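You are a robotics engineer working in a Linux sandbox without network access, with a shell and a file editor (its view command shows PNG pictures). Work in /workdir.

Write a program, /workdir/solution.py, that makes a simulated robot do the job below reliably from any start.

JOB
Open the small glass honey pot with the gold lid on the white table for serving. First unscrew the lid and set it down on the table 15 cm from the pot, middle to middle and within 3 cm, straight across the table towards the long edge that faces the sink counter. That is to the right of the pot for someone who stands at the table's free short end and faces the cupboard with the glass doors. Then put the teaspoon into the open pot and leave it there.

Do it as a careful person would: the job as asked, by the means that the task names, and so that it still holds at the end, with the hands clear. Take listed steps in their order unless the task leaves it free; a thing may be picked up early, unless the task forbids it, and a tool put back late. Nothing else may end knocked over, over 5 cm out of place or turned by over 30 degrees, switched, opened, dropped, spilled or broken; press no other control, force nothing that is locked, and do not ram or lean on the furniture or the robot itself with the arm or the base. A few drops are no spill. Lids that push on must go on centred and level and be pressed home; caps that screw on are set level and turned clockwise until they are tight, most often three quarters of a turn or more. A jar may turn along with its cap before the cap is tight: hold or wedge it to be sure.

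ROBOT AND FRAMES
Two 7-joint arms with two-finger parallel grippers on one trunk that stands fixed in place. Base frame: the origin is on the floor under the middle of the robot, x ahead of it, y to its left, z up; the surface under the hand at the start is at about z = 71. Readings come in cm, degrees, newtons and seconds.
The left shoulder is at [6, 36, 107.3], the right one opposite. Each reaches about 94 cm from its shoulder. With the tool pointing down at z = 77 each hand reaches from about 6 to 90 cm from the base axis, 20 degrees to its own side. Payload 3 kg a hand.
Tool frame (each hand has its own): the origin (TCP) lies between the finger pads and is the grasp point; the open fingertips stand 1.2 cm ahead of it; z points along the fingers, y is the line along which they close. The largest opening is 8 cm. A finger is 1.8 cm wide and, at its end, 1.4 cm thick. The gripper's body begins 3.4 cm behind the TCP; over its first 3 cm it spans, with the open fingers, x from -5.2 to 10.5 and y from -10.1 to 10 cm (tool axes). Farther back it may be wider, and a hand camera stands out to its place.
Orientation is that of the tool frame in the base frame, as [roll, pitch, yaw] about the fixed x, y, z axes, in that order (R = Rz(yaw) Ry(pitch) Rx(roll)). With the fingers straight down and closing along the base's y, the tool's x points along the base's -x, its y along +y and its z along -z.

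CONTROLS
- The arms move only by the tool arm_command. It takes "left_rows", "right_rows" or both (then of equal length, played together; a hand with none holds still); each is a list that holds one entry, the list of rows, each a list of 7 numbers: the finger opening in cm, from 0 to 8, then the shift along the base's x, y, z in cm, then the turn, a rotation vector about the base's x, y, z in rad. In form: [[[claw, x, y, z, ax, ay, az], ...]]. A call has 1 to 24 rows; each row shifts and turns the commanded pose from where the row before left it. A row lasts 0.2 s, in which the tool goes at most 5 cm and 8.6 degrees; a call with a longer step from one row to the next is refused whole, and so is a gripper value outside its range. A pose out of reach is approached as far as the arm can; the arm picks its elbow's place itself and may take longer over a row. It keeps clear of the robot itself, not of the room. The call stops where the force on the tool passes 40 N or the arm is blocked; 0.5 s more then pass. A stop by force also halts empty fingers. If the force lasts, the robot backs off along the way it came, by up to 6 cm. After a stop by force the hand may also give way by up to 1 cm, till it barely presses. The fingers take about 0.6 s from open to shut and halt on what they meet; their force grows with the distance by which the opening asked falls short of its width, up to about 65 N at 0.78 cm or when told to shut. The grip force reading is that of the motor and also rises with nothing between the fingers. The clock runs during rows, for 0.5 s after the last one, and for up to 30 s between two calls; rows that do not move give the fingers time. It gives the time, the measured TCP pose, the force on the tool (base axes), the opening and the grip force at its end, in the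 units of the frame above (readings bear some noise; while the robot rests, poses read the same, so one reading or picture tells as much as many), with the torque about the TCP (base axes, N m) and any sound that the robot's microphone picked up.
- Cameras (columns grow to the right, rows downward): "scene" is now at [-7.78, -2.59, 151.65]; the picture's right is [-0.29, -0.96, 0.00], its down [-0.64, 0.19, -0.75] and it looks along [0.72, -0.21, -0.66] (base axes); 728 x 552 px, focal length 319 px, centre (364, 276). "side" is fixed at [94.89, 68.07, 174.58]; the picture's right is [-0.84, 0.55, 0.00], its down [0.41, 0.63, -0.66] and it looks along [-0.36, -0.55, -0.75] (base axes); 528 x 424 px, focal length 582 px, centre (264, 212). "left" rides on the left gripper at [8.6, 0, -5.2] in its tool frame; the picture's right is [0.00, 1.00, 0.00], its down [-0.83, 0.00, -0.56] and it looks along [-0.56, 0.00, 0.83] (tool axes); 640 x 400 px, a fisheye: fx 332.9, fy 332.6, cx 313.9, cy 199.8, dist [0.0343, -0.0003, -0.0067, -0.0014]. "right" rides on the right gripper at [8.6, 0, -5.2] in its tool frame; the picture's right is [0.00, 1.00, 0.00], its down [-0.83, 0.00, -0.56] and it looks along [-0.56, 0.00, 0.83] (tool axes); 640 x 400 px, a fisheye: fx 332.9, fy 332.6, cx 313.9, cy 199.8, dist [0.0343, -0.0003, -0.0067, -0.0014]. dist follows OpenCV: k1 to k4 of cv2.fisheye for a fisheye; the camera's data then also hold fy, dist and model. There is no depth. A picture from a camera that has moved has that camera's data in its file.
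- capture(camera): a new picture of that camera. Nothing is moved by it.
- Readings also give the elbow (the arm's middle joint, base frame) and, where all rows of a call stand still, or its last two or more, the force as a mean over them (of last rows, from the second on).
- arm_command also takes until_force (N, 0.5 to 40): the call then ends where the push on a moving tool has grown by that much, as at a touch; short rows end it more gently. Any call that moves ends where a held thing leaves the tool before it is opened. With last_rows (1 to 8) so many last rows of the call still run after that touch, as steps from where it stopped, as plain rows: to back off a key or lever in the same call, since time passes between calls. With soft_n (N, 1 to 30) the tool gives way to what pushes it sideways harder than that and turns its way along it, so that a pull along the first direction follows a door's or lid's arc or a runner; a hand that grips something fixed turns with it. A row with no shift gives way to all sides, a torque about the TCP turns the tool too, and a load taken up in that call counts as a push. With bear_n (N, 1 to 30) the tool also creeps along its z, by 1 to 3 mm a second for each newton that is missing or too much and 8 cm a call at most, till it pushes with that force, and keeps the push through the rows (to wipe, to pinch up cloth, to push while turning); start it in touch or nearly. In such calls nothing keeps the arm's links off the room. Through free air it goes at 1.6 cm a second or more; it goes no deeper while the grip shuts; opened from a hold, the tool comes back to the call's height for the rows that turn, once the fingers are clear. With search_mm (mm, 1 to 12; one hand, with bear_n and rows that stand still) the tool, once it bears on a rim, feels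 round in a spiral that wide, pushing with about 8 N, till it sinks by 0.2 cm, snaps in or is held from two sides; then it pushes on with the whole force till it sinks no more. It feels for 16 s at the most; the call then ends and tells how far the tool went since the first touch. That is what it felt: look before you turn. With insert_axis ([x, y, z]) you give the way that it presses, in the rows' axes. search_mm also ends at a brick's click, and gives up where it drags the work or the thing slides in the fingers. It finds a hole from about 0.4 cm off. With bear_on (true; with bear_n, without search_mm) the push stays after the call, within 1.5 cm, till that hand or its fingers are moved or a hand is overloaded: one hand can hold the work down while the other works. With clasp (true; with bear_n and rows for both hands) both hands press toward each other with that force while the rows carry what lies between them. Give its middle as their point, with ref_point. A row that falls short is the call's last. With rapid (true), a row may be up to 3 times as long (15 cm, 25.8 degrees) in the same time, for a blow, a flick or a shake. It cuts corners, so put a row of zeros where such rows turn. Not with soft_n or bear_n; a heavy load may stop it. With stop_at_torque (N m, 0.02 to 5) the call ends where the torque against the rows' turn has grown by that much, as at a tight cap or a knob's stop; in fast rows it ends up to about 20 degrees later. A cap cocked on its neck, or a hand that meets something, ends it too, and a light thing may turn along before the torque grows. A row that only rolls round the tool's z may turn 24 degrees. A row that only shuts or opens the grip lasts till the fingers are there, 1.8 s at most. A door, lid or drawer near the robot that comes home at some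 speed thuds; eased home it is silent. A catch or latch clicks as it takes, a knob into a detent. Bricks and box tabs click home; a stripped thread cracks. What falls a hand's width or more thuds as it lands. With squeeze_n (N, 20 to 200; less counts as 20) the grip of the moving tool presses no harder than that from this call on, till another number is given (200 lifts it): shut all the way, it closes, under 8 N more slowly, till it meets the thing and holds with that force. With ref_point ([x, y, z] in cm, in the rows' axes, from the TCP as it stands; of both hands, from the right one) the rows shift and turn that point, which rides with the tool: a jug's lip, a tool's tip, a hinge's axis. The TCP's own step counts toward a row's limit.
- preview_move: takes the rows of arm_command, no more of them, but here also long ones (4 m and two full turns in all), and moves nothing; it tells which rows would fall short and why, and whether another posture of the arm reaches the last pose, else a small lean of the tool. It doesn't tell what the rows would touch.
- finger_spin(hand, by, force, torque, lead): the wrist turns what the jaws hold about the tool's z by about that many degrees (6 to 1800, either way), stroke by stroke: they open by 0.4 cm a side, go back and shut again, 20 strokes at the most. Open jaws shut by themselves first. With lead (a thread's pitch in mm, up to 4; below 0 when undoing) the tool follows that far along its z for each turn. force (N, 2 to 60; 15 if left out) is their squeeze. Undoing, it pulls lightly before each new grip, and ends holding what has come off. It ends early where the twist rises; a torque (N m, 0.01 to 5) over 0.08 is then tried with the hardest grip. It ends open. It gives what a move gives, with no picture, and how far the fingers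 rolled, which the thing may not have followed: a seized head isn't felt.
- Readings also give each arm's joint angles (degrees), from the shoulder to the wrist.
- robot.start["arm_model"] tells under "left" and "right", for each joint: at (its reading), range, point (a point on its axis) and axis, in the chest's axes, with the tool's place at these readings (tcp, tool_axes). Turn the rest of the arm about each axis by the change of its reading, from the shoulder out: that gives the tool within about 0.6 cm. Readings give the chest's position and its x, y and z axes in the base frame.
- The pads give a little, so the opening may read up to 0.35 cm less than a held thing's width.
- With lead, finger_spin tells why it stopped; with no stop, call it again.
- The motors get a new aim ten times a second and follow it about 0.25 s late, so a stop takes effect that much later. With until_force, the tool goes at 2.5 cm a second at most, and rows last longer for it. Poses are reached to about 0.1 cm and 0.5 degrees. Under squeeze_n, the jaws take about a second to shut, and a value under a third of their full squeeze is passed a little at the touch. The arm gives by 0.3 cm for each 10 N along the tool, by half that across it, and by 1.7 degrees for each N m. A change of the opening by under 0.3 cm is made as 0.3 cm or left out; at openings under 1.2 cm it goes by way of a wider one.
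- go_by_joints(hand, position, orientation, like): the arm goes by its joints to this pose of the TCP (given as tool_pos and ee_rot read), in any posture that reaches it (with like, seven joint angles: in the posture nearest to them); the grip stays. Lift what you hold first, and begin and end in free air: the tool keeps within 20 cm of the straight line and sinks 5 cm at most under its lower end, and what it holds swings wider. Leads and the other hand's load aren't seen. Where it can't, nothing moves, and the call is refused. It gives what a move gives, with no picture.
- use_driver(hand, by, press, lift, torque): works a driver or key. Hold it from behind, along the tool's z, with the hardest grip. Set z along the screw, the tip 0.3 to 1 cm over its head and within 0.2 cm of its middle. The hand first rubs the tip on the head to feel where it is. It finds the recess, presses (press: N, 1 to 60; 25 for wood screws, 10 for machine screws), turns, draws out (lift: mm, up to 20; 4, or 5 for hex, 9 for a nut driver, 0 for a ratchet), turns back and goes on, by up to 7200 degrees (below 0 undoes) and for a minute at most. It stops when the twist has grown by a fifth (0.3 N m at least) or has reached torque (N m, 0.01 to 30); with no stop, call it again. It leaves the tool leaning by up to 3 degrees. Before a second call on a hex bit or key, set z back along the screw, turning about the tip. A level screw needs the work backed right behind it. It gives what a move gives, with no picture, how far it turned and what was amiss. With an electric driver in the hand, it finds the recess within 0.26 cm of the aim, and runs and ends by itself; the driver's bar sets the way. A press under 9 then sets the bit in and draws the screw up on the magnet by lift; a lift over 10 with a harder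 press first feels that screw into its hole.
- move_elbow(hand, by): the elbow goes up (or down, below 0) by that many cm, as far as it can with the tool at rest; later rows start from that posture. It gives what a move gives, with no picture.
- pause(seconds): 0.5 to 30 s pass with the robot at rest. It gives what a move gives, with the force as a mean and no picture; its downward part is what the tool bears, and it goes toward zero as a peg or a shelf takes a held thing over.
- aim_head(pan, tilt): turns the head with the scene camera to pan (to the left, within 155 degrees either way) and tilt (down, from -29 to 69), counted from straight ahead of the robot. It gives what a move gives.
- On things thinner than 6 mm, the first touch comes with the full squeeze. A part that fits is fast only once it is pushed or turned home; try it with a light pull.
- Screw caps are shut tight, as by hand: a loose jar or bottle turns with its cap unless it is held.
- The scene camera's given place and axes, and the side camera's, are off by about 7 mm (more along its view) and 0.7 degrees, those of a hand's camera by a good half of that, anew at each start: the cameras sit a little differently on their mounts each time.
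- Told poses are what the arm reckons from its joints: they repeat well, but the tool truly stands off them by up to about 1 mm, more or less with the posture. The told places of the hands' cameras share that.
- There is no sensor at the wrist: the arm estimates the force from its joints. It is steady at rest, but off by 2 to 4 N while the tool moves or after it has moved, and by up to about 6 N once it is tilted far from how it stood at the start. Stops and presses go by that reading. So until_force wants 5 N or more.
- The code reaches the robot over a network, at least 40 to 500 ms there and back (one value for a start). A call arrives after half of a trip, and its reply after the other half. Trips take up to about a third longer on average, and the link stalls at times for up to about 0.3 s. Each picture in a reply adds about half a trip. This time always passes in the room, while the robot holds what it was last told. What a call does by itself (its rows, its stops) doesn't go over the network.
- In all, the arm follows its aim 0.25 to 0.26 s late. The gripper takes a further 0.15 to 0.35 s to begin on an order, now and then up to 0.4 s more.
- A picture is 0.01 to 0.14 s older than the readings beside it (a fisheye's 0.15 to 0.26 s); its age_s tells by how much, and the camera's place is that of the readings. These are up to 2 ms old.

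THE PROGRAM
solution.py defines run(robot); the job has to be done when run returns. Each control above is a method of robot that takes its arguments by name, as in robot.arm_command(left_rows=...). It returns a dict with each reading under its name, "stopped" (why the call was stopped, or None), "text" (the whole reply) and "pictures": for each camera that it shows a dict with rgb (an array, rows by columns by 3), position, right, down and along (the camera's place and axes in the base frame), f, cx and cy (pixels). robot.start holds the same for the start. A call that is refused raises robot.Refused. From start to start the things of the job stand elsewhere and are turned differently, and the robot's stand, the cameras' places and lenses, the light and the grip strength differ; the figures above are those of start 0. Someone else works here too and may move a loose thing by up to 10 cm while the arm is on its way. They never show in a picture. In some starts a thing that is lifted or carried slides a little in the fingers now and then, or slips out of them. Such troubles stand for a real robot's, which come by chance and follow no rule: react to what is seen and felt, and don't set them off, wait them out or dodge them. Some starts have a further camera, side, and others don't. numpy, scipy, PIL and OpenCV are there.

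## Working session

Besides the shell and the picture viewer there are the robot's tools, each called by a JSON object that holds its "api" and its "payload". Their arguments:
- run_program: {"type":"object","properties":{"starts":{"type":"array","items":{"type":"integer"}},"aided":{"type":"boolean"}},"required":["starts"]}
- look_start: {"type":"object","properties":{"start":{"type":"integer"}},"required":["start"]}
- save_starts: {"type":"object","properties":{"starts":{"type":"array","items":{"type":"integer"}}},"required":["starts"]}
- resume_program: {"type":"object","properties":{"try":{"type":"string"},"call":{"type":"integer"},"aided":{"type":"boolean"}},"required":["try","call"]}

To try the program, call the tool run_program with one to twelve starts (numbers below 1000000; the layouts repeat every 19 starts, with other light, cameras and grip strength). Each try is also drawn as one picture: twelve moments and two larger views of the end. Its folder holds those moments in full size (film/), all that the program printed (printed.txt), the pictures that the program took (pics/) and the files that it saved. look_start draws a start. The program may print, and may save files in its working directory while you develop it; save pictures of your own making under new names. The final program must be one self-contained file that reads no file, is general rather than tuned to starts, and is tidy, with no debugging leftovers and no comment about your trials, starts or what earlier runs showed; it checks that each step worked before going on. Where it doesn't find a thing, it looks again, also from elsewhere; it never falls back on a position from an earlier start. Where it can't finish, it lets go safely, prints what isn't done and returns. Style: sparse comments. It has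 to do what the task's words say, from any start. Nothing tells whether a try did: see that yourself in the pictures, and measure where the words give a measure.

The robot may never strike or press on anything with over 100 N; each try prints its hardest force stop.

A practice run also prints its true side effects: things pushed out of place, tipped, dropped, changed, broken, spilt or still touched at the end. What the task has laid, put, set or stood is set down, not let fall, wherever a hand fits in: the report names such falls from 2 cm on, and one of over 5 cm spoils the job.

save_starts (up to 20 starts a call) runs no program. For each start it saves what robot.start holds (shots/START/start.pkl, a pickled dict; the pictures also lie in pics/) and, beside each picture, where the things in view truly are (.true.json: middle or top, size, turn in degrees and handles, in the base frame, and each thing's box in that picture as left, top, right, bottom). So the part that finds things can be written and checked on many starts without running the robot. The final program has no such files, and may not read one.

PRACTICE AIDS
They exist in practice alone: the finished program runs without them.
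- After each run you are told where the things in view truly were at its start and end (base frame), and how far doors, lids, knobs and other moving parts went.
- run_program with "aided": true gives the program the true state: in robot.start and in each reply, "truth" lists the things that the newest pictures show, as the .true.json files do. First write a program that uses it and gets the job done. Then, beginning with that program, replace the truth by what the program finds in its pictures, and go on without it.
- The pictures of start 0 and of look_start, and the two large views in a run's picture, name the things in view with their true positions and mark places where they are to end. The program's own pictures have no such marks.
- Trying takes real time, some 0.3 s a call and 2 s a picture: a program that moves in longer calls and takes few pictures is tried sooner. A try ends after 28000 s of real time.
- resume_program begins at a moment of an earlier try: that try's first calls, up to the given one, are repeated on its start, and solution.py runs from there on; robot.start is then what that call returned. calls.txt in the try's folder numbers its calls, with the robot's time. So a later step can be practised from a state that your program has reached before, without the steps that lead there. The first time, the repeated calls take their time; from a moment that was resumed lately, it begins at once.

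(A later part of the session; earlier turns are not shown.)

```bash
cd /workdir/src; cat d0_grasp.py d1_pot.py d_plan.py
```

```text
HOLD_Z, HOLD_LEAN, HOLD_SHORT, STROKE = TABLE + 5.5, 86.0, 0.3, 60.0
HANDLE, TAKE_LEAN = -3.6, 35.0


def tip_drop(lean):
    """How far the fingertips' lowest corner lies under the TCP."""
    return 1.2 * np.cos(np.radians(lean)) + 0.9 * np.abs(np.sin(np.radians(lean)))


def spoon_grasp(spoon, u, turn, lean):
    """The pose with the fingertips on the table, on both sides of the lying spoon at u along it."""
    azimuth = spoon[..., 2] + turn
    back = 1.2 * np.sin(np.radians(lean)) - 0.9 * np.cos(np.radians(lean)) * np.sign(lean)
    xy = spoon[..., :2] + (np.asarray(u)[..., None] * heading(spoon[..., 2]) - np.asarray(back)[..., None] * heading(azimuth))[..., :2]
    return pose(xy, TABLE + tip_drop(lean), azimuth, lean)


def spoon_opening(u, skew):
    return 2.6 + 2.2 * (u > 2) + 2.2 * np.tan(np.radians(np.abs(skew)))


def held_point(points, slide=0.0, droop=0.0):
    """Points of the spoon in the tool's axes when it is held by the handle, and has slid out and drooped so much."""
    points, angle = np.asarray(points, float), np.radians(TAKE_LEAN + np.asarray(droop))
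    u, v, h = points[..., 0] - HANDLE + slide, points[..., 1], points[..., 2]
    return np.stack(np.broadcast_arrays(-0.9 + u * np.cos(angle) + h * np.sin(angle), -v, 1.2 + u * np.sin(angle) - h * np.cos(angle)), -1)


POT_RINGS = np.array([[2.55, 9.6], [2.7, 9.3], [2.6, 8.5], [3.48, 5.7]])


def best_of(score, guess, coarse, fine):
    """The best point of a coarse lattice around a guess, refined on a fine one, and its score."""
    points = guess + coarse.reshape(-1, len(guess))
    points = points[np.argsort(-score(points, True))[:40]]
    points = (points[:, None] + fine.reshape(-1, len(guess))).reshape(-1, len(guess))
    scores = score(points, False)
    return points[scores.argmax()], scores.max()


def pot_near(pic, guess, reach):
    """Where the open pot stands, by the rings of its rim, neck and shoulder."""
    around = np.tile(np.arange(0, 360, 10.0), len(POT_RINGS))
    radius, height = np.repeat(POT_RINGS, 36, 0).T
    rings = radius[:, None] * heading(around) + (TABLE + height[:, None]) * UP
    edges = Edges(pic, 1.0), Edges(pic, 2.0)

    def score(xy, rough):
        points = np.pad(xy, ((0, 0), (0, 1)))[:, None] + rings
        return edges[rough].mean_along(points, heading(around + 90), 0.6)

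    return best_of(score, guess, lattice((reach, 0.25), (reach, 0.25)), lattice((0.1, 0.1), (0.1, 0.1)))


def spoon_held(pic, p, R):
    """How far the spoon has slid out of the fingers and drooped, by its outline in that hand's picture."""
    front = np.flatnonzero(SPOON_POINTS[:, 0] > 0)
    outline = np.concatenate([SPOON_RING[front] + part * (SPOON_RING[front + 1] - SPOON_RING[front]) for part in (0.25, 0.75)])
    ways = np.tile(SPOON_WAYS[front], (2, 1))
    edges = Edges(pic, 0.8), Edges(pic, 2.0)

    def score(seats, rough):
        slide, droop, sway, skew = seats.T[..., None]
        points = held_point(outline, slide, droop)
        tangents = held_point(outline + ways, slide, droop) - points
        points[..., 1] += sway + skew * (outline[:, 0] - 4)
        return edges[rough].mean_along(p + points @ R.T, tangents @ R.T, 0.8) - 0.003 * np.abs(droop[:, 0])

    seat, value = best_of(score, np.array([-0.5, 17, 0, 0]), lattice((2.5, 0.1), (27, 1.5), (0.4, 0.1), (0, 1)),
                          lattice((0.05, 0.05), (0.75, 0.75), (0.04, 0.04), (0.04, 0.02)))
    return seat[:2], value


def spoon_in_pot(pic, pot):
    """How clearly a handle rises from the pot's floor and leans on its rim."""
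    turn, twist, out, half = choices(np.arange(0, 360, 2.5), [-60, -30, 0, 30, 60], [-2.6, -1.3, 0, 1.3], [0.12, 0.24, 0.36])
    foot = np.append(pot, TABLE + POT_FLOOR) + out[:, None] * heading(turn + twist)
    way = unit(np.append(pot, TABLE + POT_H) + (RIM_R - 0.3) * heading(turn) - foot)
    line = foot[:, None] + np.linspace(8, 13.4, 16)[:, None] * way[:, None]
    across = np.cross(unit(line - pic["position"]), way[:, None])
    plain = np.linalg.norm(across, axis=-1).min(1) > 0.25
    edges = Edges(pic, 0.7)
    sides = [edges.mean_along(line + sign * half[:, None, None] * unit(across), way[:, None], 1) for sign in (-1, 1)]
    return (np.minimum(*sides) * plain).max()


# Spheres (x, y, z, radius) in the tool's axes: slab, motor, camera and its strut, flange.
HAND = np.array([[x, y, z, 2.0] for x, z in ((0, -5.5), (-0.8, -8.3), (0.8, -8.3)) for y in np.linspace(-8.3, 8.3, 7)]
                + [[-3.4, 0, -6.3, 1.9], [9.2, 0, -6.7, 2.1], [5.5, 0, -8.5, 1.3], [0, 0, -13, 4.5], [0, 0, -17.5, 4.5]])
CLUTTER_TOP, STAGE_Z = TABLE + 13, TABLE + 30
Plan = namedtuple("Plan", "cost side path joints index")


def fingers(opening):
    y = np.asarray(opening, float)[..., None] / 2
    y = np.array([-1, 1] * 2) * (y + [0.7, 0.7, 1.4, 1.4])
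    return np.stack(np.broadcast_arrays(0.0, y, [0.4, 0.4, -2, -2], [0.9, 0.9, 1.3, 1.3]), -1)


def joined(*parts):
    lead = np.broadcast_shapes(*[np.shape(part)[:-2] for part in parts])
    return np.concatenate([np.broadcast_to(part, lead + np.shape(part)[-2:]) for part in parts], -2)


def placed(spheres, p, R):
    centres = p[..., None, :] + spheres[..., :3] @ np.swapaxes(R, -1, -2)
    return np.concatenate([centres, np.broadcast_to(spheres[..., 3:], centres.shape[:-1] + (1,))], -1)


def links(points):
    """Spheres along the forearm, from an arm's joint points."""
    elbow, wrist, flange = points[..., 3:4, :], points[..., 4:5, :], points[..., 6:7, :]
    centres = np.concatenate([elbow + (wrist - elbow) * np.linspace(0, 1, 6)[:, None], (wrist + flange) / 2, flange], -2)
    return np.concatenate([centres, np.broadcast_to(np.array([5.8] * 6 + [5.3, 4.6])[:, None], centres[..., :1].shape)], -1)


def body(arm, q):
    p, R, points, _ = arm.fk(q)
    return joined(placed(HAND, p, R), links(points))[0]


def finely(paths, step=5.0, turn=20.0):
    parts = [paths[..., :1, :]]
    for k in range(paths.shape[-2] - 1):
        a, b = paths[..., k:k + 1, :], paths[..., k + 1:k + 2, :]
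        n = math.ceil(max(np.linalg.norm((b - a)[..., :3], axis=-1).max() / step, np.linalg.norm((b - a)[..., 3:], axis=-1).max() / turn, 1))
        parts.append(a + (b - a) * np.arange(1, n + 1)[:, None] / n)
    return np.concatenate(parts, -2)


def staging(poses):
    """Poses above the given ones that are high and near enough to swing to and from."""
    return pose(poses[..., :2] * np.minimum(1, 74 / gap(poses, (0, 0)))[..., None], STAGE_Z, poses[..., 3], poses[..., 4])


def staged(*keys):
    keys = np.broadcast_arrays(*keys)
    return np.stack([staging(keys[0]), *keys], -2)


def crowding(clearance, wanted):
    return 3 * np.clip(1 - clearance / wanted, 0, 1) ** 2 + 20 * (clearance < 0.1) + 5 * np.maximum(-clearance, 0)


def beside(across, above):
    """Distance from an upright prism, given those from its side and from its top."""
    return np.hypot(np.maximum(across, 0), np.maximum(above, 0)) + np.minimum(np.maximum(across, above), 0)


def pot_shape(pot):
    return [(*pot[:2], POT_R, TABLE + LID_TOP)]


def lid_shape(lid):
    return [(*lid[:2], LID_R, TABLE + LID_H)]


def spoon_shape(spoon):
    return [(*(spoon[:2] + u * heading(spoon[2])[:2]), r, TABLE + h)
            for u, r, h in ((-6, 0.9, 0.3), (-3.5, 0.9, 0.5), (-1, 0.9, 0.9), (1.5, 0.9, 1.3), (3.8, 1.5, 1.4), (5.6, 1.5, 1.4))]


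class Planner:
    def __init__(self, arms, table, grid, taken):
        self.arms, self.table, self.grid = arms, table, grid
        self.free = (ndimage.distance_transform_edt(~taken) if taken.any() else np.full(taken.shape, 200.0)) * grid.cell - 2.5

    def room(self, pts):
        """How far points are from the clutter, seen from above."""
        i = np.clip(np.rint((pts[..., :2] - self.grid.low) / self.grid.cell).astype(int), 0, np.array(self.free.shape) - 1)
        return self.free[i[..., 0], i[..., 1]]

    def nearness(self, spheres, things, tcp):
        """Cost of passing the clutter and the things; one that the TCP is right over is being worked on."""
        z, radius = spheres[..., 2], spheres[..., 3]
        cost = crowding((beside(self.room(spheres), z - CLUTTER_TOP) - radius).min((1, 2)) + 1, 4)
        clear = np.full(len(spheres), 99.0)
        for x, y, r, top in things:
            d = (beside(np.hypot(spheres[..., 0] - x, spheres[..., 1] - y) - r, z - top) - radius).min(2)
            clear = np.minimum(clear, np.where((gap(tcp, (x, y)) < 2) & (top > TABLE + 5), 99, d).min(1))
        return cost + crowding(clear, 2.5)

    def plans(self, paths, cost, things, front, sides=SIDES, other=None, most=250):
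        """The paths (n, key poses, 5) that an arm can follow, best first. front: spheres for the
        fingers and what they hold. other: spheres of the other arm, if it isn't at rest."""
        fine = finely(paths, 6.0, 25.0)
        p, R = fine[..., :3], axes_of(fine)
        front = np.broadcast_to(front, (len(paths),) + front.shape[-2:])
        found = []
        for side in sides:
            arm, z = self.arms[side], R[..., 2]
            out = p - 20.7 * z - arm.shoulder
            along = (out * z).sum(-1)
            stretch = np.hypot(along, np.linalg.norm(out - along[..., None] * z, axis=-1) - 8.8).max(1)
            rough = cost + (np.maximum(stretch - 66, 0) / 3) ** 2
            keep = np.flatnonzero(stretch < 71.5)
            keep = keep[np.argsort(rough[keep])[:20 * most]]
            if not len(keep):
                continue
            spheres = placed(joined(HAND, front[keep])[:, None], p[keep], R[keep])
            lowest = (spheres[..., :len(HAND), 2] - spheres[..., :len(HAND), 3]).min((1, 2))
            extra = self.nearness(spheres, things, p[keep]) + 50 * (lowest < TABLE + 0.2)
            best = np.argsort(rough[keep] + extra)[:most]
            keep, extra, spheres = keep[best], extra[best], spheres[best]
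            strain, joints, points = self.follow(arm, p[keep], R[keep])
            forearm = links(points)
            extra += strain + self.nearness(forearm, things, p[keep] + 99) + crowding((forearm[..., 2] - forearm[..., 3]).min((1, 2)) - TABLE, 2)
            them = body(self.arms[OTHER[side]], self.arms[OTHER[side]].rest) if other is None else other
            for i in np.flatnonzero(cost[keep] + extra < 60):
                mine = joined(spheres[i, :, :len(HAND)], forearm[i]).reshape(-1, 4)
                apart = (cdist(mine[:, :3], them[:, :3]) - mine[:, 3:] - them[:, 3]).min()
                found.append(Plan(cost[keep[i]] + extra[i] + crowding(apart, 2.5), side, paths[keep[i]], joints[i], keep[i]))
        return sorted(found, key=lambda plan: plan.cost)

    @staticmethod
    def follow(arm, p, R):
        """Tracks each path with three postures of the wrist and keeps the one with the least strain."""
        n, count = p.shape[:2]
        q = np.radians(np.tile([[0, 25, 0, 105, 0, 55, 0], [0, 40, 0, 100, 130, 55, 0], [0, 40, 0, 100, -130, 55, 0]], (n, 1)))
        p, R = np.repeat(p, 3, 0), np.repeat(R, 3, 0)
        q[:, 0] = arm.axis[0, 2] * np.radians(bearing(p[:, 0] - 20 * R[:, 0, :, 2] - arm.shoulder))
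        Q = arm.fk(q)[1]
        q[:, 6] = np.sign(arm.axis[6] @ arm.R0[:, 2]) * np.radians(bearing(np.einsum("nij,ni->nj", Q, R[:, 0, :, 0])))
        track, points, fine = [], [], np.ones(3 * n, bool)
        for k in range(count):
            q, there, pts = arm.ik(p[:, k], R[:, k], q, 3 if k else 14)
            fine &= there
            track.append(q)
            points.append(pts)
        track, points = np.stack(track, 1), np.stack(points, 1)
        middle = (track[..., 6].max(1) + track[..., 6].min(1) - arm.low[6] - arm.high[6]) / 2
        track[..., 6] -= 2 * np.pi * np.rint(middle / (2 * np.pi))[:, None]
        margin = np.degrees(np.minimum(track - arm.low, arm.high - track).min(1))
        low, high = np.degrees(track.min(1)), np.degrees(np.abs(track).max(1))
        strain = ((np.maximum(20 - margin, 0) / 10) ** 2).sum(1) + (np.maximum(48 - low[:, 3], 0) / 8) ** 2
        strain += (np.maximum(15 - low[:, 5], 0) / 20) ** 2 + (high[:, 2] / 40) ** 2
        strain += 99 * (~fine | (margin.min(1) < 3) | (np.abs(np.diff(track, axis=1)).max((1, 2)) > 1))
        best = 3 * np.arange(n) + strain.reshape(n, 3).argmin(1)
        return strain[best], track[best], points[best]

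    def spots(self, near, things, space, step=5.0):
        """Places on the table with so much space around them, nearest first."""
        xy = Grid((35, -45), (95, 45), step).xy.reshape(-1, 2)
        clear = np.min([self.table.margin(xy), self.room(xy)] + [gap(xy, t) - t[2] for t in things], 0)
        xy = xy[clear > space]
        return xy[np.argsort(gap(xy, near))]

    def looking(self, point, z, things):
        """Plans that bring a hand's camera nearly over a point."""
        azimuth, back = choices(np.arange(0, 360, 30.0), [5, 12, 20])
        view = pose(point + back[:, None] * heading(azimuth)[:, :2], z + 27, azimuth, 26 - np.degrees(np.arctan2(back, 27)))
        view = moved(view, -axes_of(view) @ [8.6, 0, -5.2])
        return self.plans(staged(view), back / 8 + np.abs(azimuth - 180) / 200, things, fingers(8))

    def opening(self, pot, goal, things):
        """Plans for the hand that holds the pot, where it stands or nearer, and the one that takes the lid off."""
        spots = self.spots(pot, things, 8)
        spots = spots[np.max([gap(spots, arm.shoulder) for arm in self.arms.values()], 0) < 76]
        pairs = []
        for work in [pot[:2], *spots[:40]]:
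            way = gap(work, pot)
            if way and pairs and min(pair[0] for pair in pairs) < 4.5 + 0.12 * way:
                break
            first, turn = choices(np.arange(-120, 121, 15.0), np.arange(-60, 61, 15.0) if way else [0.0])
            at = lambda xy, back, z, azimuth: pose(xy - back * heading(azimuth)[:, :2], z, azimuth, HOLD_LEAN)
            paths = staged(at(pot[:2], 12, TABLE + 18, first), at(pot[:2], 9, HOLD_Z, first), at(pot[:2], HOLD_SHORT, HOLD_Z, first),
                                at(work, HOLD_SHORT, HOLD_Z, first + turn))
            front = joined(fingers(8), [[x, 0, HOLD_SHORT, POT_R] for x in (-4, 2)])
            tried = {}
            for hold in self.plans(paths, np.abs(turn) / 60 + (1.5 + 0.12 * way if way else 0), things, front, most=80):
                if hold.cost < 25 and len(tried) < 8 and tried.setdefault((hold.side, hold.path[-1, 3]), hold) is hold:
                    pairs += [(hold.cost + top.cost, hold, top) for top in self.unscrewing(hold, work, goal, things)[:1]]
        return sorted(pairs, key=lambda pair: pair[0])

    def unscrewing(self, hold, work, goal, things):
        ring = work + 14 * heading(np.arange(0, 360, 30))[:, :2]
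        spots = np.concatenate([[goal[:2]], ring[(self.table.margin(ring) > 8) & (self.room(ring) > 6)]])
        way = finely(hold.path[2:], 2.0)
        swept = placed(joined(HAND, fingers(8), [[-4, 0, 0, POT_R]]), way[:, :3], axes_of(way)).reshape(-1, 4)
        clear = (beside(cdist(spots, swept[:, :2]) - LID_R, swept[:, 2] - TABLE - LID_H) - swept[:, 3]).min(1)
        for thing in things:
            clear = np.minimum(clear, gap(spots, thing) - thing[2] - LID_R)
        i, begin, lean, turn = choices(np.arange(len(spots)), [-45, -30, -15], [-25, 30], [-60, 0, 60])
        azimuth = hold.path[-1, 3] + 180 * (lean > 0) + begin
        top, end = TABLE + LID_TOP + 0.05, azimuth + STROKE
        paths = staged(pose(work, top + 7, azimuth, lean), pose(work, top, azimuth, lean), pose(work, top, end, lean),
                            pose(work, top + 4, end, lean), pose(spots[i], top + 3, end + turn, lean),
                            pose(spots[i], TABLE + LID_H + 0.05, end + turn, lean))
        cost = 1.5 * (i > 0) + crowding(clear[i], 2.5) + np.abs(turn) / 200
        return self.plans(paths, cost, things + pot_shape(work), fingers(7), [OTHER[hold.side]],
                          body(self.arms[hold.side], hold.joints[-1]), 60)

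    def lid_carry(self, lid, goal, things):
        azimuth, lean, turn, height = choices(np.arange(0, 360, 15.0), [-20, 0, 20, 35], [-45, 0, 45], [2.0, 12.0])
        z = TABLE + 0.1 + tip_drop(lean)
        paths = staged(pose(lid, z + 10, azimuth, lean), pose(lid, z, azimuth, lean), pose(lid, z + height, azimuth, lean),
                            pose(goal, z + height, azimuth + turn, lean), pose(goal, z, azimuth + turn, lean))
        cost = np.abs(turn) / 200 + height / 8 + np.abs(lean - 15) / 60
        return self.plans(paths, cost, things, joined(fingers(8), [[0, 0, 0.6, 2.6]]))

    def standing(self, spoons, pot, things, before=None):
        """Plans that take a lying spoon by the handle, turn it upright and lower it into the pot."""
        rough = before is not None
        detours = np.concatenate([[[0, 0]], 11 * heading(np.arange(0, 360, 60))[:, :2]])
        i, turn, k, skew = choices(np.arange(len(spoons)), np.arange(-240, 241, 30.0 if rough else 15.0),
                                   [0] if rough else np.arange(7), [0] if rough else [-12, 0, 12])
        take = spoon_grasp(spoons[i], HANDLE, skew, TAKE_LEAN)
        end = pose(pot, 0, take[:, 3] + turn, TAKE_LEAN - 90)
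        end = moved(end, np.append(pot[:2], TABLE + POT_FLOOR) - end[:, :3] - axes_of(end) @ held_point([5, 0, 0.9]) + UP * 2)
        via = pose((take[:, :2] + end[:, :2]) / 2 + detours[k], TABLE + 20, take[:, 3] + turn / 2, TAKE_LEAN - 45)
        paths = staged(moved(take, UP * 9), take, moved(take, UP * 4), via, moved(end, UP * (POT_H + 2)), end)
        fine = finely(paths[:, 3:6])
        middle = fine[..., :3] + axes_of(fine) @ held_point([1, 0, 1])
        cost = np.abs(turn) / 150 + np.abs(skew) / 10 + 0.2 * (k > 0) + (np.clip(1 - self.table.margin(middle) / 16, 0, 2) ** 2).mean(1) * 4
        front = joined(fingers(2.6), [[*held_point([u, 0, 1]), r] for u, r in ((-6, 0.6), (0, 0.6), (3.5, 1.3), (5.8, 1.3))])
        return [plan._replace(index=i[plan.index]) for plan in self.plans(paths, cost + (before[i] if rough else 0), things, front, most=500)]

    def shifting(self, spoon, pot, things):
        """Plans that lay the spoon down where it can be taken by the handle, with the cost of that."""
        spots = self.spots(spoon, things, 8, 6.0)
        spots = spots[(np.min([gap(spots, arm.shoulder) for arm in self.arms.values()], 0) < 82) & (self.table.margin(spots) > 10)][:16]
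        i, yaw = choices(np.arange(len(spots)), np.arange(0, 360, 30.0))
        targets = np.column_stack([spots[i], yaw])
        later = {}
        for plan in self.standing(targets, pot, things, gap(targets, spoon) / 15) if len(targets) else []:
            later.setdefault(plan.index, plan.cost)
        later = np.array(list(later.items())[:30]).reshape(-1, 2)
        u, facing, skew, lean = choices([-5.6, HANDLE, -1.5, 0.8, 4.5], [0, 180], [-45, -30, -15, 0, 15, 30, 45], [-20, 0, 20, 35, 48])
        takes = spoon_grasp(spoon, u, facing + skew, lean)
        axis = spoon[2] + skew
        lying = np.array([-6.3, -3, 0, 3.5, 5.8]) - u[:, None]
        held = (spoon[:2] + u[:, None] * heading(spoon[2])[:2])[:, None] + lying[..., None] * heading(axis)[:, None, :2]
        held = (np.concatenate([held, np.full_like(held[..., :1], TABLE + 1)], -1) - takes[:, None, :3]) @ axes_of(takes)
        front = joined(fingers(spoon_opening(u, skew)), np.concatenate([held, np.ones_like(held[..., :1])], -1))
        effort = (skew / 28) ** 2 + 1.0 * (u > 3) + 1.0 * (u < -5) + 0.4 * (u < -3)
        grasps = self.plans(staged(moved(takes, UP * 9), takes), effort, things, front, most=150)[:14]
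        if not grasps or not len(later):
            return []
        g, t, spin, aside = choices([plan.index for plan in grasps], np.arange(len(later)), [0, 1], [0, -9, 9, -16, 16, 0.01])
        height = np.where(aside == 0.01, 12.0, 2.2)
        target = targets[later[t, 0].astype(int)]
        turn = (target[:, 2] - axis[g]) % 360 - 360 * spin
        put = spoon_grasp(target, u[g], facing[g], lean[g])
        put[:, 3] = takes[g, 3] + turn
        middle = (takes[g, :2] + put[:, :2]) / 2 + aside[:, None] * heading(bearing(put - takes[g]) + 90)[:, :2]
        via = pose(middle, takes[g, 2] + height, takes[g, 3] + turn / 5, lean[g])
        lift = UP * height[:, None]
        paths = staged(moved(takes[g], UP * 9), takes[g], moved(takes[g], lift), via, moved(put, lift), put)
        cost = 1.5 + effort[g] + later[t, 1] + np.abs(turn) / 150 + height / 6 + np.abs(aside) / 20
        cost += np.clip(1 - self.table.margin(middle) / 10, 0, 3) ** 2 * 4
        plans = self.plans(paths, cost, things, front[g], most=400)
        return [plan._replace(index=(u[g[plan.index]], skew[g[plan.index]])) for plan in plans]
```

```bash
cd /workdir/src; cat c_see.py c2_table.py c3_spoon.py; cat tdata.py t11.py t14.py lg.sh
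```

```text
PAD_Y, PAD_Z = 4.97, 1.05


def blur(image, sigma):
    return cv2.GaussianBlur(image, (0, 0), sigma)


def disc(radius):
    return cv2.getStructuringElement(cv2.MORPH_ELLIPSE, (2 * int(radius) + 1,) * 2)


def peak(values, i):
    a, b, c = values[i - 1:i + 2]
    return i + float(np.clip(0.5 * (a - c) / min(a - 2 * b + c, -1e-9), -1, 1))


def shifted(pic, origin, axes, error):
    """The picture with its camera moved by a mounting error given in the tool's axes."""
    turn = axes @ Rot.from_rotvec(error[3:]).as_matrix() @ axes.T
    moved = {k: turn @ np.asarray(pic[k], float) for k in ("right", "down", "along")}
    return {**pic, **moved, "position": pic["position"] + axes @ error[:3]}


def mount_error(shots):
    """How a hand's camera sits, from the outer tip corners of the open black pads.
    shots: (picture, TCP, tool axes), with different backgrounds."""
    cell = 0.025
    ys, zs = np.arange(-7.5, 7.5, cell), np.arange(3.6, -2.2, -cell)
    plane = np.stack(np.broadcast_arrays(0.9, ys[None], zs[:, None]), -1)
    views = [sample(pic, p + plane @ R.T)[0].max(2) / np.percentile(pic["rgb"], 90) for pic, p, R in shots]
    light = np.log(blur(np.mean(views, 0), 1.5) + 0.08)
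    corners = []
    for sign in (-1, 1):
        img = light if sign > 0 else light[:, ::-1].copy()
        box = lambda w, h, dx, dy: np.roll(cv2.blur(img, (w, h)), (-dy, -dx), (0, 1))
        top = box(25, 5, -14, -4) - box(25, 5, -14, 4)
        edge = box(5, 45, 4, 25) - box(5, 45, -4, 25)
        score = np.minimum(top, edge) + 0.3 * (top + edge) - 0.3 * box(25, 45, -14, 25)
        score[:, np.abs(ys - PAD_Y) > 1.3] = -9
        score[np.abs(zs - PAD_Z) > 1.7] = -9
        r, c = np.unravel_index(score.argmax(), score.shape)
        if min(top[r, c], edge[r, c]) < 0.2:
            return None
        flat = np.exp(img)
        down = -np.gradient(flat[r - 8:r + 9, c - 26:c - 4].mean(1))
        out = np.gradient(flat[r + 6:r + 45, c - 8:c + 9].mean(0))
        r, c = r - 8 + peak(down, 3 + down[3:-3].argmax()), c - 8 + peak(out, 3 + out[3:-3].argmax())
        y = ys[0] + c * cell
        corners.append([0.9, y if sign > 0 else -y - cell, zs[0] - r * cell])
    pic, p, R = shots[-1]
    seen = project(pic, p + np.array(corners) @ R.T)
    true = p + np.array([[0.9, -PAD_Y, PAD_Z], [0.9, PAD_Y, PAD_Z]]) @ R.T
    spread = np.array([0.25] * 3 + [0.005] * 3)
    fit = least_squares(lambda e: np.r_[(project(shifted(pic, p, R, e * spread), true) - seen).ravel() / 0.4, e], np.zeros(6))
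    return fit.x * spread if fit.cost < 25 else None


def balanced(pic):
    """Colours as parts of the white table's."""
    rgb = blur(pic["rgb"].astype(np.float32), 0.7)
    flat = rgb[::4, ::4].reshape(-1, 3)
    light = flat.sum(1)
    bright = flat[(light >= np.percentile(light, 80)) & (light <= np.percentile(light, 97))]
    return rgb / np.median(bright, 0)


def gold(pic):
    r, g, b = np.moveaxis(balanced(pic), 2, 0)
    return (g - b > 0.3 * (g + 0.1)) & (g > 0.58 * r) & (g < r)


def lid_outline(centre):
    t = np.linspace(0, 2 * np.pi, 72, endpoint=False)
    ring = np.stack([np.cos(t), np.sin(t), 0 * t], 1)
    return centre + np.concatenate([ring * LID_R - UP * LID_H / 2, ring * LID_R + UP * (LID_H / 2 - 0.1),
                                    ring * (LID_R - 0.12) + UP * LID_H / 2])


def lids(pic):
    """For each gold patch, a function that fits a level lid at a given height to it: its middle and the misfit in cm."""
    mask = cv2.morphologyEx(gold(pic).astype(np.uint8), cv2.MORPH_CLOSE, disc(2))
    found = []
    angles = np.linspace(0, 2 * np.pi, 32, endpoint=False)
    ways = np.stack([np.cos(angles), np.sin(angles)])
    for contour in cv2.findContours(mask, cv2.RETR_EXTERNAL, cv2.CHAIN_APPROX_NONE)[0]:
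        px = contour[:, 0].astype(float)
        if cv2.contourArea(contour) < 60 or px.min() < 1 or (px.max(0) > np.array(mask.shape[::-1]) - 2).any():
            continue
        body = np.zeros_like(mask)
        cv2.drawContours(body, [contour], -1, 1, -1)
        size = math.sqrt(cv2.contourArea(cv2.convexHull(contour)))
        if size > 40:
            body = cv2.morphologyEx(body, cv2.MORPH_OPEN, disc(2))
        px = np.argwhere(body > cv2.erode(body, disc(1)))[:, ::-1]
        if len(px) < 10:
            continue
        d = rays(pic, px)
        ahead = unit(d.mean(0))
        across = unit(np.cross(ahead, pic["down"]))
        basis = np.stack([across, np.cross(ahead, across)], 1)
        extent = lambda d, basis=basis, ahead=ahead: ((d @ basis / (d @ ahead)[:, None]) @ ways).max(0)
        seen = extent(d) + 1.25 / pic["f"]
        far = LID_R / (seen[:16] + seen[16:]).max() * 2

        def fit(z, seen=seen, extent=extent, far=far, ahead=ahead):
            res = least_squares(lambda v: (extent(lid_outline(np.append(v, z)) - pic["position"]) - seen) * far,
                                (pic["position"] + ahead * far)[:2], loss="soft_l1", f_scale=0.05)
            return np.append(res.x, z), float(np.abs(res.fun).mean())

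        found.append(fit)
    return found


class Grid:
    """Square cells on a level plane, rows along x and columns along y."""

    def __init__(self, low, high, cell):
        self.low, self.cell = np.asarray(low, float)[:2], cell
        x, y = (np.arange(a, b, cell) for a, b in zip(self.low, high))
        self.xy = np.stack(np.meshgrid(x, y, indexing="ij"), -1)

    def at(self, z):
        return np.concatenate([self.xy, np.full_like(self.xy[..., :1], z)], -1)

    def read(self, image, pts):
        i = ((np.asarray(pts)[..., :2] - self.low) / self.cell).astype(np.float32)
        return cv2.remap(image.astype(np.float32), i[..., 1], i[..., 0], cv2.INTER_LINEAR)


def top_view(pic, grid, z=TABLE):
    """Log colours on the grid, 0 for the bare table, and the cells that are in view."""
    view, seen = sample(pic, grid.at(z), balanced(pic))
    return np.log(view + 0.1) - math.log(1.1), seen


class Table:
    """The free short end and the two long edges, fitted to the steps in brightness around a point on it."""

    def __init__(self, pics, point):
        grid = Grid(point - 130, point + 130, 0.5)
        steps = np.zeros(grid.xy.shape, np.float32)
        for pic in pics:
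            view, seen = top_view(pic, grid)
            light = blur(view.mean(2), 1.5)
            slope = np.stack(np.gradient(light), -1)
            valid = cv2.erode(seen.astype(np.uint8), disc(5)) * (cv2.dilate(light, disc(5)) > -0.4)
            steps += slope * (valid / np.sqrt((slope ** 2).sum(-1) + 0.03 ** 2))[..., None]
        steps = blur(steps, 1.5)
        a, r = np.meshgrid(np.arange(-80, 70), np.arange(-95, 96), indexing="ij")

        def fit(angle):
            along, right = heading(angle)[:2], heading(angle - 90)[:2]
            turned = grid.read(steps, point[:2] + a[..., None] * along + r[..., None] * right)
            end, side = np.cumsum(turned @ along, 1)[:80], np.cumsum(turned @ right, 0)
            side = (side[70:150] - side[:80]) / 70
            best = (0.0,)
            for width in range(60, 96):
                i = np.arange(95 - width, 96)
                edges = (end[:, i + width] - end[:, i]) / width, side[:, i], -side[:, i + width]
                score = np.prod(np.maximum(edges, 0), 0) ** (1 / 3)
                j, k = np.unravel_index(score.argmax(), score.shape)
                best = max(best, (score[j, k], angle, a[j, 0], r[0, i[k]], width))
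            return best

        coarse = max(fit(angle) for angle in range(-180, 180, 2))
        self.score, self.angle, end, left, self.width = max(fit(coarse[1] + d) for d in np.arange(-2, 2.1, 0.5))
        self.along, self.right = heading(self.angle), heading(self.angle - 90)
        self.corner = np.append(point[:2], 0) + end * self.along + left * self.right

    def margin(self, pts):
        """How far points lie inside the table's edges."""
        d = np.asarray(pts)[..., :2] - self.corner[:2]
        across = d @ self.right[:2]
        return np.minimum(d @ self.along[:2], np.minimum(across, self.width - across))


def clutter(pics, table, grid, known):
    """Where other things stand: two cameras agree on the bare top and on shadows, and
    disagree where something hides it. known: upright cylinders (x, y, radius, top) to leave out."""
    on = table.margin(grid.xy) > 3
    views = []
    for pic in pics:
        view, seen = top_view(pic, grid)
        view = blur(view, 0.5 / grid.cell)
        bare = seen & on & (view.min(2) > -0.45)
        for sigma, limit in ((14, 0.2), (10, 0.1), (6, 0.06)):
            weight = bare.astype(np.float32)
            level = blur(view * weight[..., None], sigma / grid.cell) / (blur(weight, sigma / grid.cell)[..., None] + 1e-4)
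            bare = seen & on & (np.abs(view - level).max(2) < limit)
        on = on & seen
        eye = pic["position"]
        for x, y, radius, top in known:
            for z in np.arange(top, TABLE - 1, -1):
                on &= gap(eye + (grid.at(TABLE) - eye) * (eye[2] - z) / (eye[2] - TABLE), (x, y)) > radius + 1.5
        views.append(view - level)
    a, b = views
    differ = np.abs(a - b).max(2)
    shadow = (np.maximum(a, b).max(2) < -0.1) & (np.maximum(np.ptp(a, axis=2), np.ptp(b, axis=2)) < 0.15)
    odd = (differ > max(0.04, 4 * np.percentile(differ[on], 20))) | (np.minimum(a, b).max(2) > 0.07)
    odd = (odd & on & ~ndimage.binary_dilation(shadow, disc(1.5 / grid.cell))).astype(np.uint8)
    _, labels, stats, _ = cv2.connectedComponentsWithStats(cv2.morphologyEx(odd, cv2.MORPH_OPEN, disc(0.5 / grid.cell)))
    odd = (labels > 0) & (stats[labels, cv2.CC_STAT_AREA] * grid.cell ** 2 > 8)
    return cv2.morphologyEx(odd.astype(np.uint8), cv2.MORPH_CLOSE, disc(6 / grid.cell)) > 0


# The lying spoon from the handle's end to the bowl's tip: place along it, half width, height.
SPOON = np.array([[-7, 0, .12], [-6.85, .3, .12], [-6.4, .43, .13], [-5.6, .46, .17], [-4.8, .42, .24], [-4, .38, .32],
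                  [-3, .34, .44], [-2, .31, .58], [-1, .28, .75], [0, .25, .92], [1, .23, 1.1], [1.85, .23, 1.23],
                  [2.4, .32, 1.27], [2.65, .64, 1.3], [2.95, .93, 1.3], [3.35, 1.17, 1.3], [3.85, 1.33, 1.3], [4.35, 1.39, 1.3],
                  [4.85, 1.35, 1.3], [5.35, 1.24, 1.3], [5.85, 1.07, 1.3], [6.3, .82, 1.3], [6.65, .52, 1.3], [6.85, .28, 1.3],
                  [6.87, 0, 1.3]])
SPOON_RING = np.concatenate([SPOON, SPOON[-2::-1] * [1, -1, 1]])
SPOON_POINTS, SPOON_WAYS = (SPOON_RING[1:] + SPOON_RING[:-1]) / 2, unit(np.diff(SPOON_RING, axis=0))


class Edges:
    """How well lines in space fall on a picture's edges."""

    def __init__(self, pic, spread=0.0):
        light = np.log(blur(balanced(pic), 0.6) + 0.15)
        gy, gx = np.gradient(light, axis=(0, 1))
        field = np.stack([gy * gy - gx * gx, -2 * gx * gy, gx * gx + gy * gy], -1).mean(2)
        floor = max(8 * np.percentile(field[..., 2], 35), 0.025 ** 2)
        self.pic, self.field = pic, field / (field[..., 2:] + floor)
        if spread:
            self.field = blur(self.field, spread)

    def mean_along(self, points, ways, share):
        """The mean over the points that are in view, which have to be this share of all."""
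        px = project(self.pic, points)
        seen = ((px > 3) & (px < np.array(self.field.shape[1::-1]) - 4)).all(-1)
        return (self.along(points, ways) * seen).sum(-1) / np.maximum(seen.sum(-1), share * seen.shape[-1])

    def along(self, points, ways):
        """Near 1 where an edge runs the given way, near -1 where one crosses it, else 0."""
        shape = points.shape[:-1]
        points, ways = (np.broadcast_to(v, points.shape).reshape(-1, shape[-1], 3) for v in (points, ways))
        px = project(self.pic, points)
        u, v = np.moveaxis(project(self.pic, points + 0.05 * ways) - px, -1, 0)
        px = np.clip(px, -9, 5000).astype(np.float32)
        field = np.concatenate([cv2.remap(self.field, part, None, cv2.INTER_LINEAR) for part in np.array_split(px, len(px) // 30000 + 1)])
        return ((field[..., 0] * (u * u - v * v) + field[..., 1] * 2 * u * v) / (u * u + v * v + 1e-12)).reshape(shape)


def spoon_axes(yaw):
    return np.stack([heading(yaw), heading(yaw + 90), heading(yaw) * 0 + UP], -2)


def spoon_fit(edges, spoons, every=1, whole=True):
    """Scores for rows of x, y, yaw. Handle and bowl both have to show, and the handle has to end."""
    axes = spoon_axes(spoons[..., 2])
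    origin = np.concatenate([spoons[..., :2], np.full_like(spoons[..., 2:], TABLE)], -1)[..., None, :]
    if not whole:
        return edges.mean_along(origin + SPOON_POINTS @ axes, SPOON_WAYS @ axes, 0.35)
    beyond = np.array([[u, v, 0.1] for u in (-8.5, -10) for v in (-0.4, 0.4)])
    points = np.concatenate([SPOON_POINTS[::every], beyond])
    ways = np.concatenate([SPOON_WAYS[::every], [[1, 0, 0]] * len(beyond)])
    score = edges.along(origin + points @ axes, ways @ axes)
    u = points[:, 0]
    handle = score[..., (u < 2) & (u > -8)].mean(-1) - 0.5 * np.maximum(score[..., u < -8].mean(-1), 0)
    bowl = score[..., u > 2].mean(-1)
    return (handle + bowl + np.minimum(handle, bowl)) / 3


def lattice(*spans):
    return np.stack(np.meshgrid(*[np.arange(-size, size + 1e-6, step) for size, step in spans], indexing="ij"), -1)


def spoon_near(pic, guess, reach, turn, whole=True):
    """The best place for the spoon near a guess, and its score."""
    scale = pic["f"] / np.linalg.norm(np.append(guess[:2], TABLE) - pic["position"])
    rough = guess + lattice((reach, 0.3), (reach, 0.3), (turn, 3.0)).reshape(-1, 3)
    rough = rough[np.argsort(-spoon_fit(Edges(pic, 0.15 * scale), rough, whole=whole))[:60]]
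    fine = (rough[:, None] + lattice((0.1, 0.1), (0.1, 0.1), (1.0, 1.0)).reshape(-1, 3)).reshape(-1, 3)
    score = spoon_fit(Edges(pic), fine, whole=whole)
    return fine[score.argmax()], score.max()


def spoons_in(pics, table, around, reach):
    """Likely places of the spoon on the table, as (score, [x, y, yaw]), best first."""
    grid = Grid(np.array(around[:2]) - reach, np.array(around[:2]) + reach, 0.3)
    edges = [Edges(pic, 1.0) for pic in pics]
    marks = []
    for e in edges:
        field, seen = sample(e.pic, grid.at(TABLE + 1.2), e.field)
        field = blur(field * seen[..., None], 1 / grid.cell)
        busy = field[..., 2] - np.hypot(field[..., 0], field[..., 1])
        marks.append(cv2.dilate(busy - blur(busy, 3 / grid.cell), disc(2)))
    marks = blur(np.mean(marks, 0), 2) * (table.margin(grid.xy) > -3)
    tops = np.argwhere((marks == cv2.dilate(marks, disc(2 / grid.cell))) & (marks > 0.03))
    found = []
    for top in tops[np.argsort(-marks[tuple(tops.T)])[:25]]:
        spoons = lattice((2.1, 0.35), (2.1, 0.35), (180, 4.0))
        spoons[..., :2] += grid.xy[tuple(top)] - 4.6 * heading(spoons[..., 2])[..., :2]
        scores = [spoon_fit(e, spoons, 2) for e in edges]
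        slack = [(3, 3, 1) if "dist" in pic else (7, 7, 1) for pic in pics]
        total = np.mean([0.8 * ndimage.maximum_filter(s, size) + 0.2 * s for s, size in zip(scores, slack)], 0)
        found.append((total.max(), spoons.reshape(-1, 3)[total.argmax()]))
    return sorted(found, key=lambda f: -f[0])
import pickle, glob
def load():
    D={}
    for f in glob.glob('../runs/00[45]_start*/**/data.pkl',recursive=True):
        D[int(f.split('start')[1].split('/')[0])]=pickle.load(open(f,'rb'))
    return dict(sorted(D.items()))
def tile(ims,cols,out='../view/m.png'):
    import numpy as np, cv2
    ims=list(ims)
    while len(ims)%cols: ims.append(np.zeros_like(ims[0]))
    cv2.imwrite(out,np.vstack([np.hstack(ims[i:i+cols]) for i in range(0,len(ims),cols)]))
def u8(im):
    import numpy as np
    return np.clip(im*(230/np.percentile(im,99)),0,255).astype(np.uint8)[...,::-1].copy()
def surveys():
    D={}
    for f in glob.glob('../runs/01[01]_start*/**/survey.pkl',recursive=True):
        D[int(f.split('start')[1].split('/')[0])]=pickle.load(open(f,'rb'))
    return dict(sorted(D.items()))
def lib(g,files=('a_base','b_cam','c_see','c2_table','c3_spoon','d0_grasp','d1_pot','d_plan','e_bot','f_job')):
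    import os
    for f in files:
        if os.path.exists(f+'.py'): exec(compile(open(f+'.py').read(),f+'.py','exec'),g)
    g['np'].set_printoptions(precision=2,suppress=True,linewidth=200)
    g['tpose']=lambda n,h:(g['np'].array(n[h+'_tool_pos']), g['Rot'].from_euler('xyz',n[h+'_ee_rot'],degrees=True).as_matrix())
def views(g,d):
    out=[]
    for h in ('left','right'):
        e=g['mount_error']([(d['start']['pictures'][h],*g['tpose'](d['start'],h)),(d[h],*g['tpose'](d['now'],h))])
        if e is None: print('mount fail',h); e=g['np'].zeros(6)
        out.append(g['shifted'](d[h],*g['tpose'](d['now'],h),e))
    return out+[d['scene']]
def shots(pattern='01[2-9]_start*',tag=None):
    import os
    for f in sorted(glob.glob(f'../runs/{pattern}/data.pkl')):
        for d in pickle.load(open(f,'rb')):
            d['run']=f.split('/')[2]
            if tag is None or tag in d['tag']: yield d
def label(d,text=''):
    import cv2
    im=u8(d['pic']['rgb']); cv2.putText(im,f"{d['run']} {d['n']} {text}",(5,15),0,0.5,(0,255,0),1); return im
from tdata import *
import sys,time
lib(globals())
pat=sys.argv[2] if sys.argv[2:] else '01[2-9]_start*'
if 'p' in sys.argv[1]:
  for d in shots(pat):
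    j,l,s=d['truth']['honey jar'],d['truth']['lid'],d['truth']['teaspoon']
    if j[4]>3 or abs(j[2]-75.8)>.3 or gap(j,l)<5: continue
    if d['tag'][-1]!='review' and 'find_pot' not in d['tag']: continue
    t=time.time(); xy,sc=pot_near(d['pic'],j[:2]+[1.03,-2.1],11); t=time.time()-t
    neg=max(pot_near(d['pic'],j[:2]+14*heading(a)[:2],10)[1] for a in (0,120,240))
    print(d['run'],d['n'],'pot err',xy-j[:2],f'{sc:.2f} neg {neg:.2f} t {t:.1f} | in {int(gap(s,j)<3)} {spoon_in_pot(d["pic"],xy):.2f}')
if 'h' in sys.argv[1]:
  for d in shots(pat,'insert'):
    j,s=d['truth']['honey jar'],d['truth']['teaspoon']; p,R=d['frame']
    c = R.T @ (s[:3] - p); g = lattice((3, 0.05), (50, 0.5)).reshape(-1, 2)
    e = np.linalg.norm(held_point([0, 0, 0.68], g[:, 0], g[:, 1]) - c, axis=1)
    t=time.time(); seat,sc=spoon_held(d['pic'],p,R); t=time.time()-t
    xy,ps=pot_near(d['pic'],j[:2]+[.13,-.21],1.5)
    print(d['run'],d['n'],'true',g[e.argmin()],'seen',seat,f'{sc:.2f} t {t:.1f} | z {p[2]:.1f} pot',xy-j[:2],f'{ps:.2f}')
from tdata import *
lib(globals())
A=[d for d in shots('01[2-9]_start*','insert')]
def near(pic,guess,reach,RINGS,spread,share):
    around = np.tile(np.arange(0, 360, 10.0), len(RINGS))
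    radius, height = np.repeat(RINGS, 36, 0).T
    rings = radius[:, None] * heading(around) + (TABLE + height[:, None]) * UP
    e=Edges(pic,spread); xy=guess+lattice((reach,.1),(reach,.1)).reshape(-1,2)
    s=e.mean_along(np.pad(xy, ((0, 0), (0, 1)))[:, None] + rings, heading(around+90), share)
    return xy[s.argmax()],s.max()
for RINGS in ([[2.6,9.45]],[[2.6,9.45],[2.6,8.9]],[[2.55, 9.6], [2.7, 9.3], [2.6, 8.5]],[[2.6,9.5],[2.65,9.25]]):
  for spread in (1.,2.5):
    pos,neg,err=[],[],[]
    for d in A:
        j=d['truth']['honey jar'][:2]; p,R=d['frame']
        if p[2]>90: continue
        xy,s=near(d['pic'],j,1.2,np.array(RINGS),spread,.6); pos.append(s); err.append(gap(xy,j))
        neg+=[near(d['pic'],j+k,1.2,np.array(RINGS),spread,.6)[1] for k in (3.5*R[:2,1],-3.5*R[:2,1],4*unit(R[:2,2]),6*R[:2,1])]
    print(RINGS,spread,'pos',np.sort(pos)[[0,1,-1]],'neg',np.sort(neg)[-3:],'err',np.sort(err)[[4,-1]])
#!/bin/bash
# lg.sh run pattern before after
grep -v '^spoons_in' /workdir/runs/$1/log.txt | grep -m${5:-1} -B$3 -A$4 "$2" | sed 's/np.float64//g; s/array//g; s/  */ /g; s/stopped in row//; s/the force on the tool changed.*/touch/' | cut -c1-250
```

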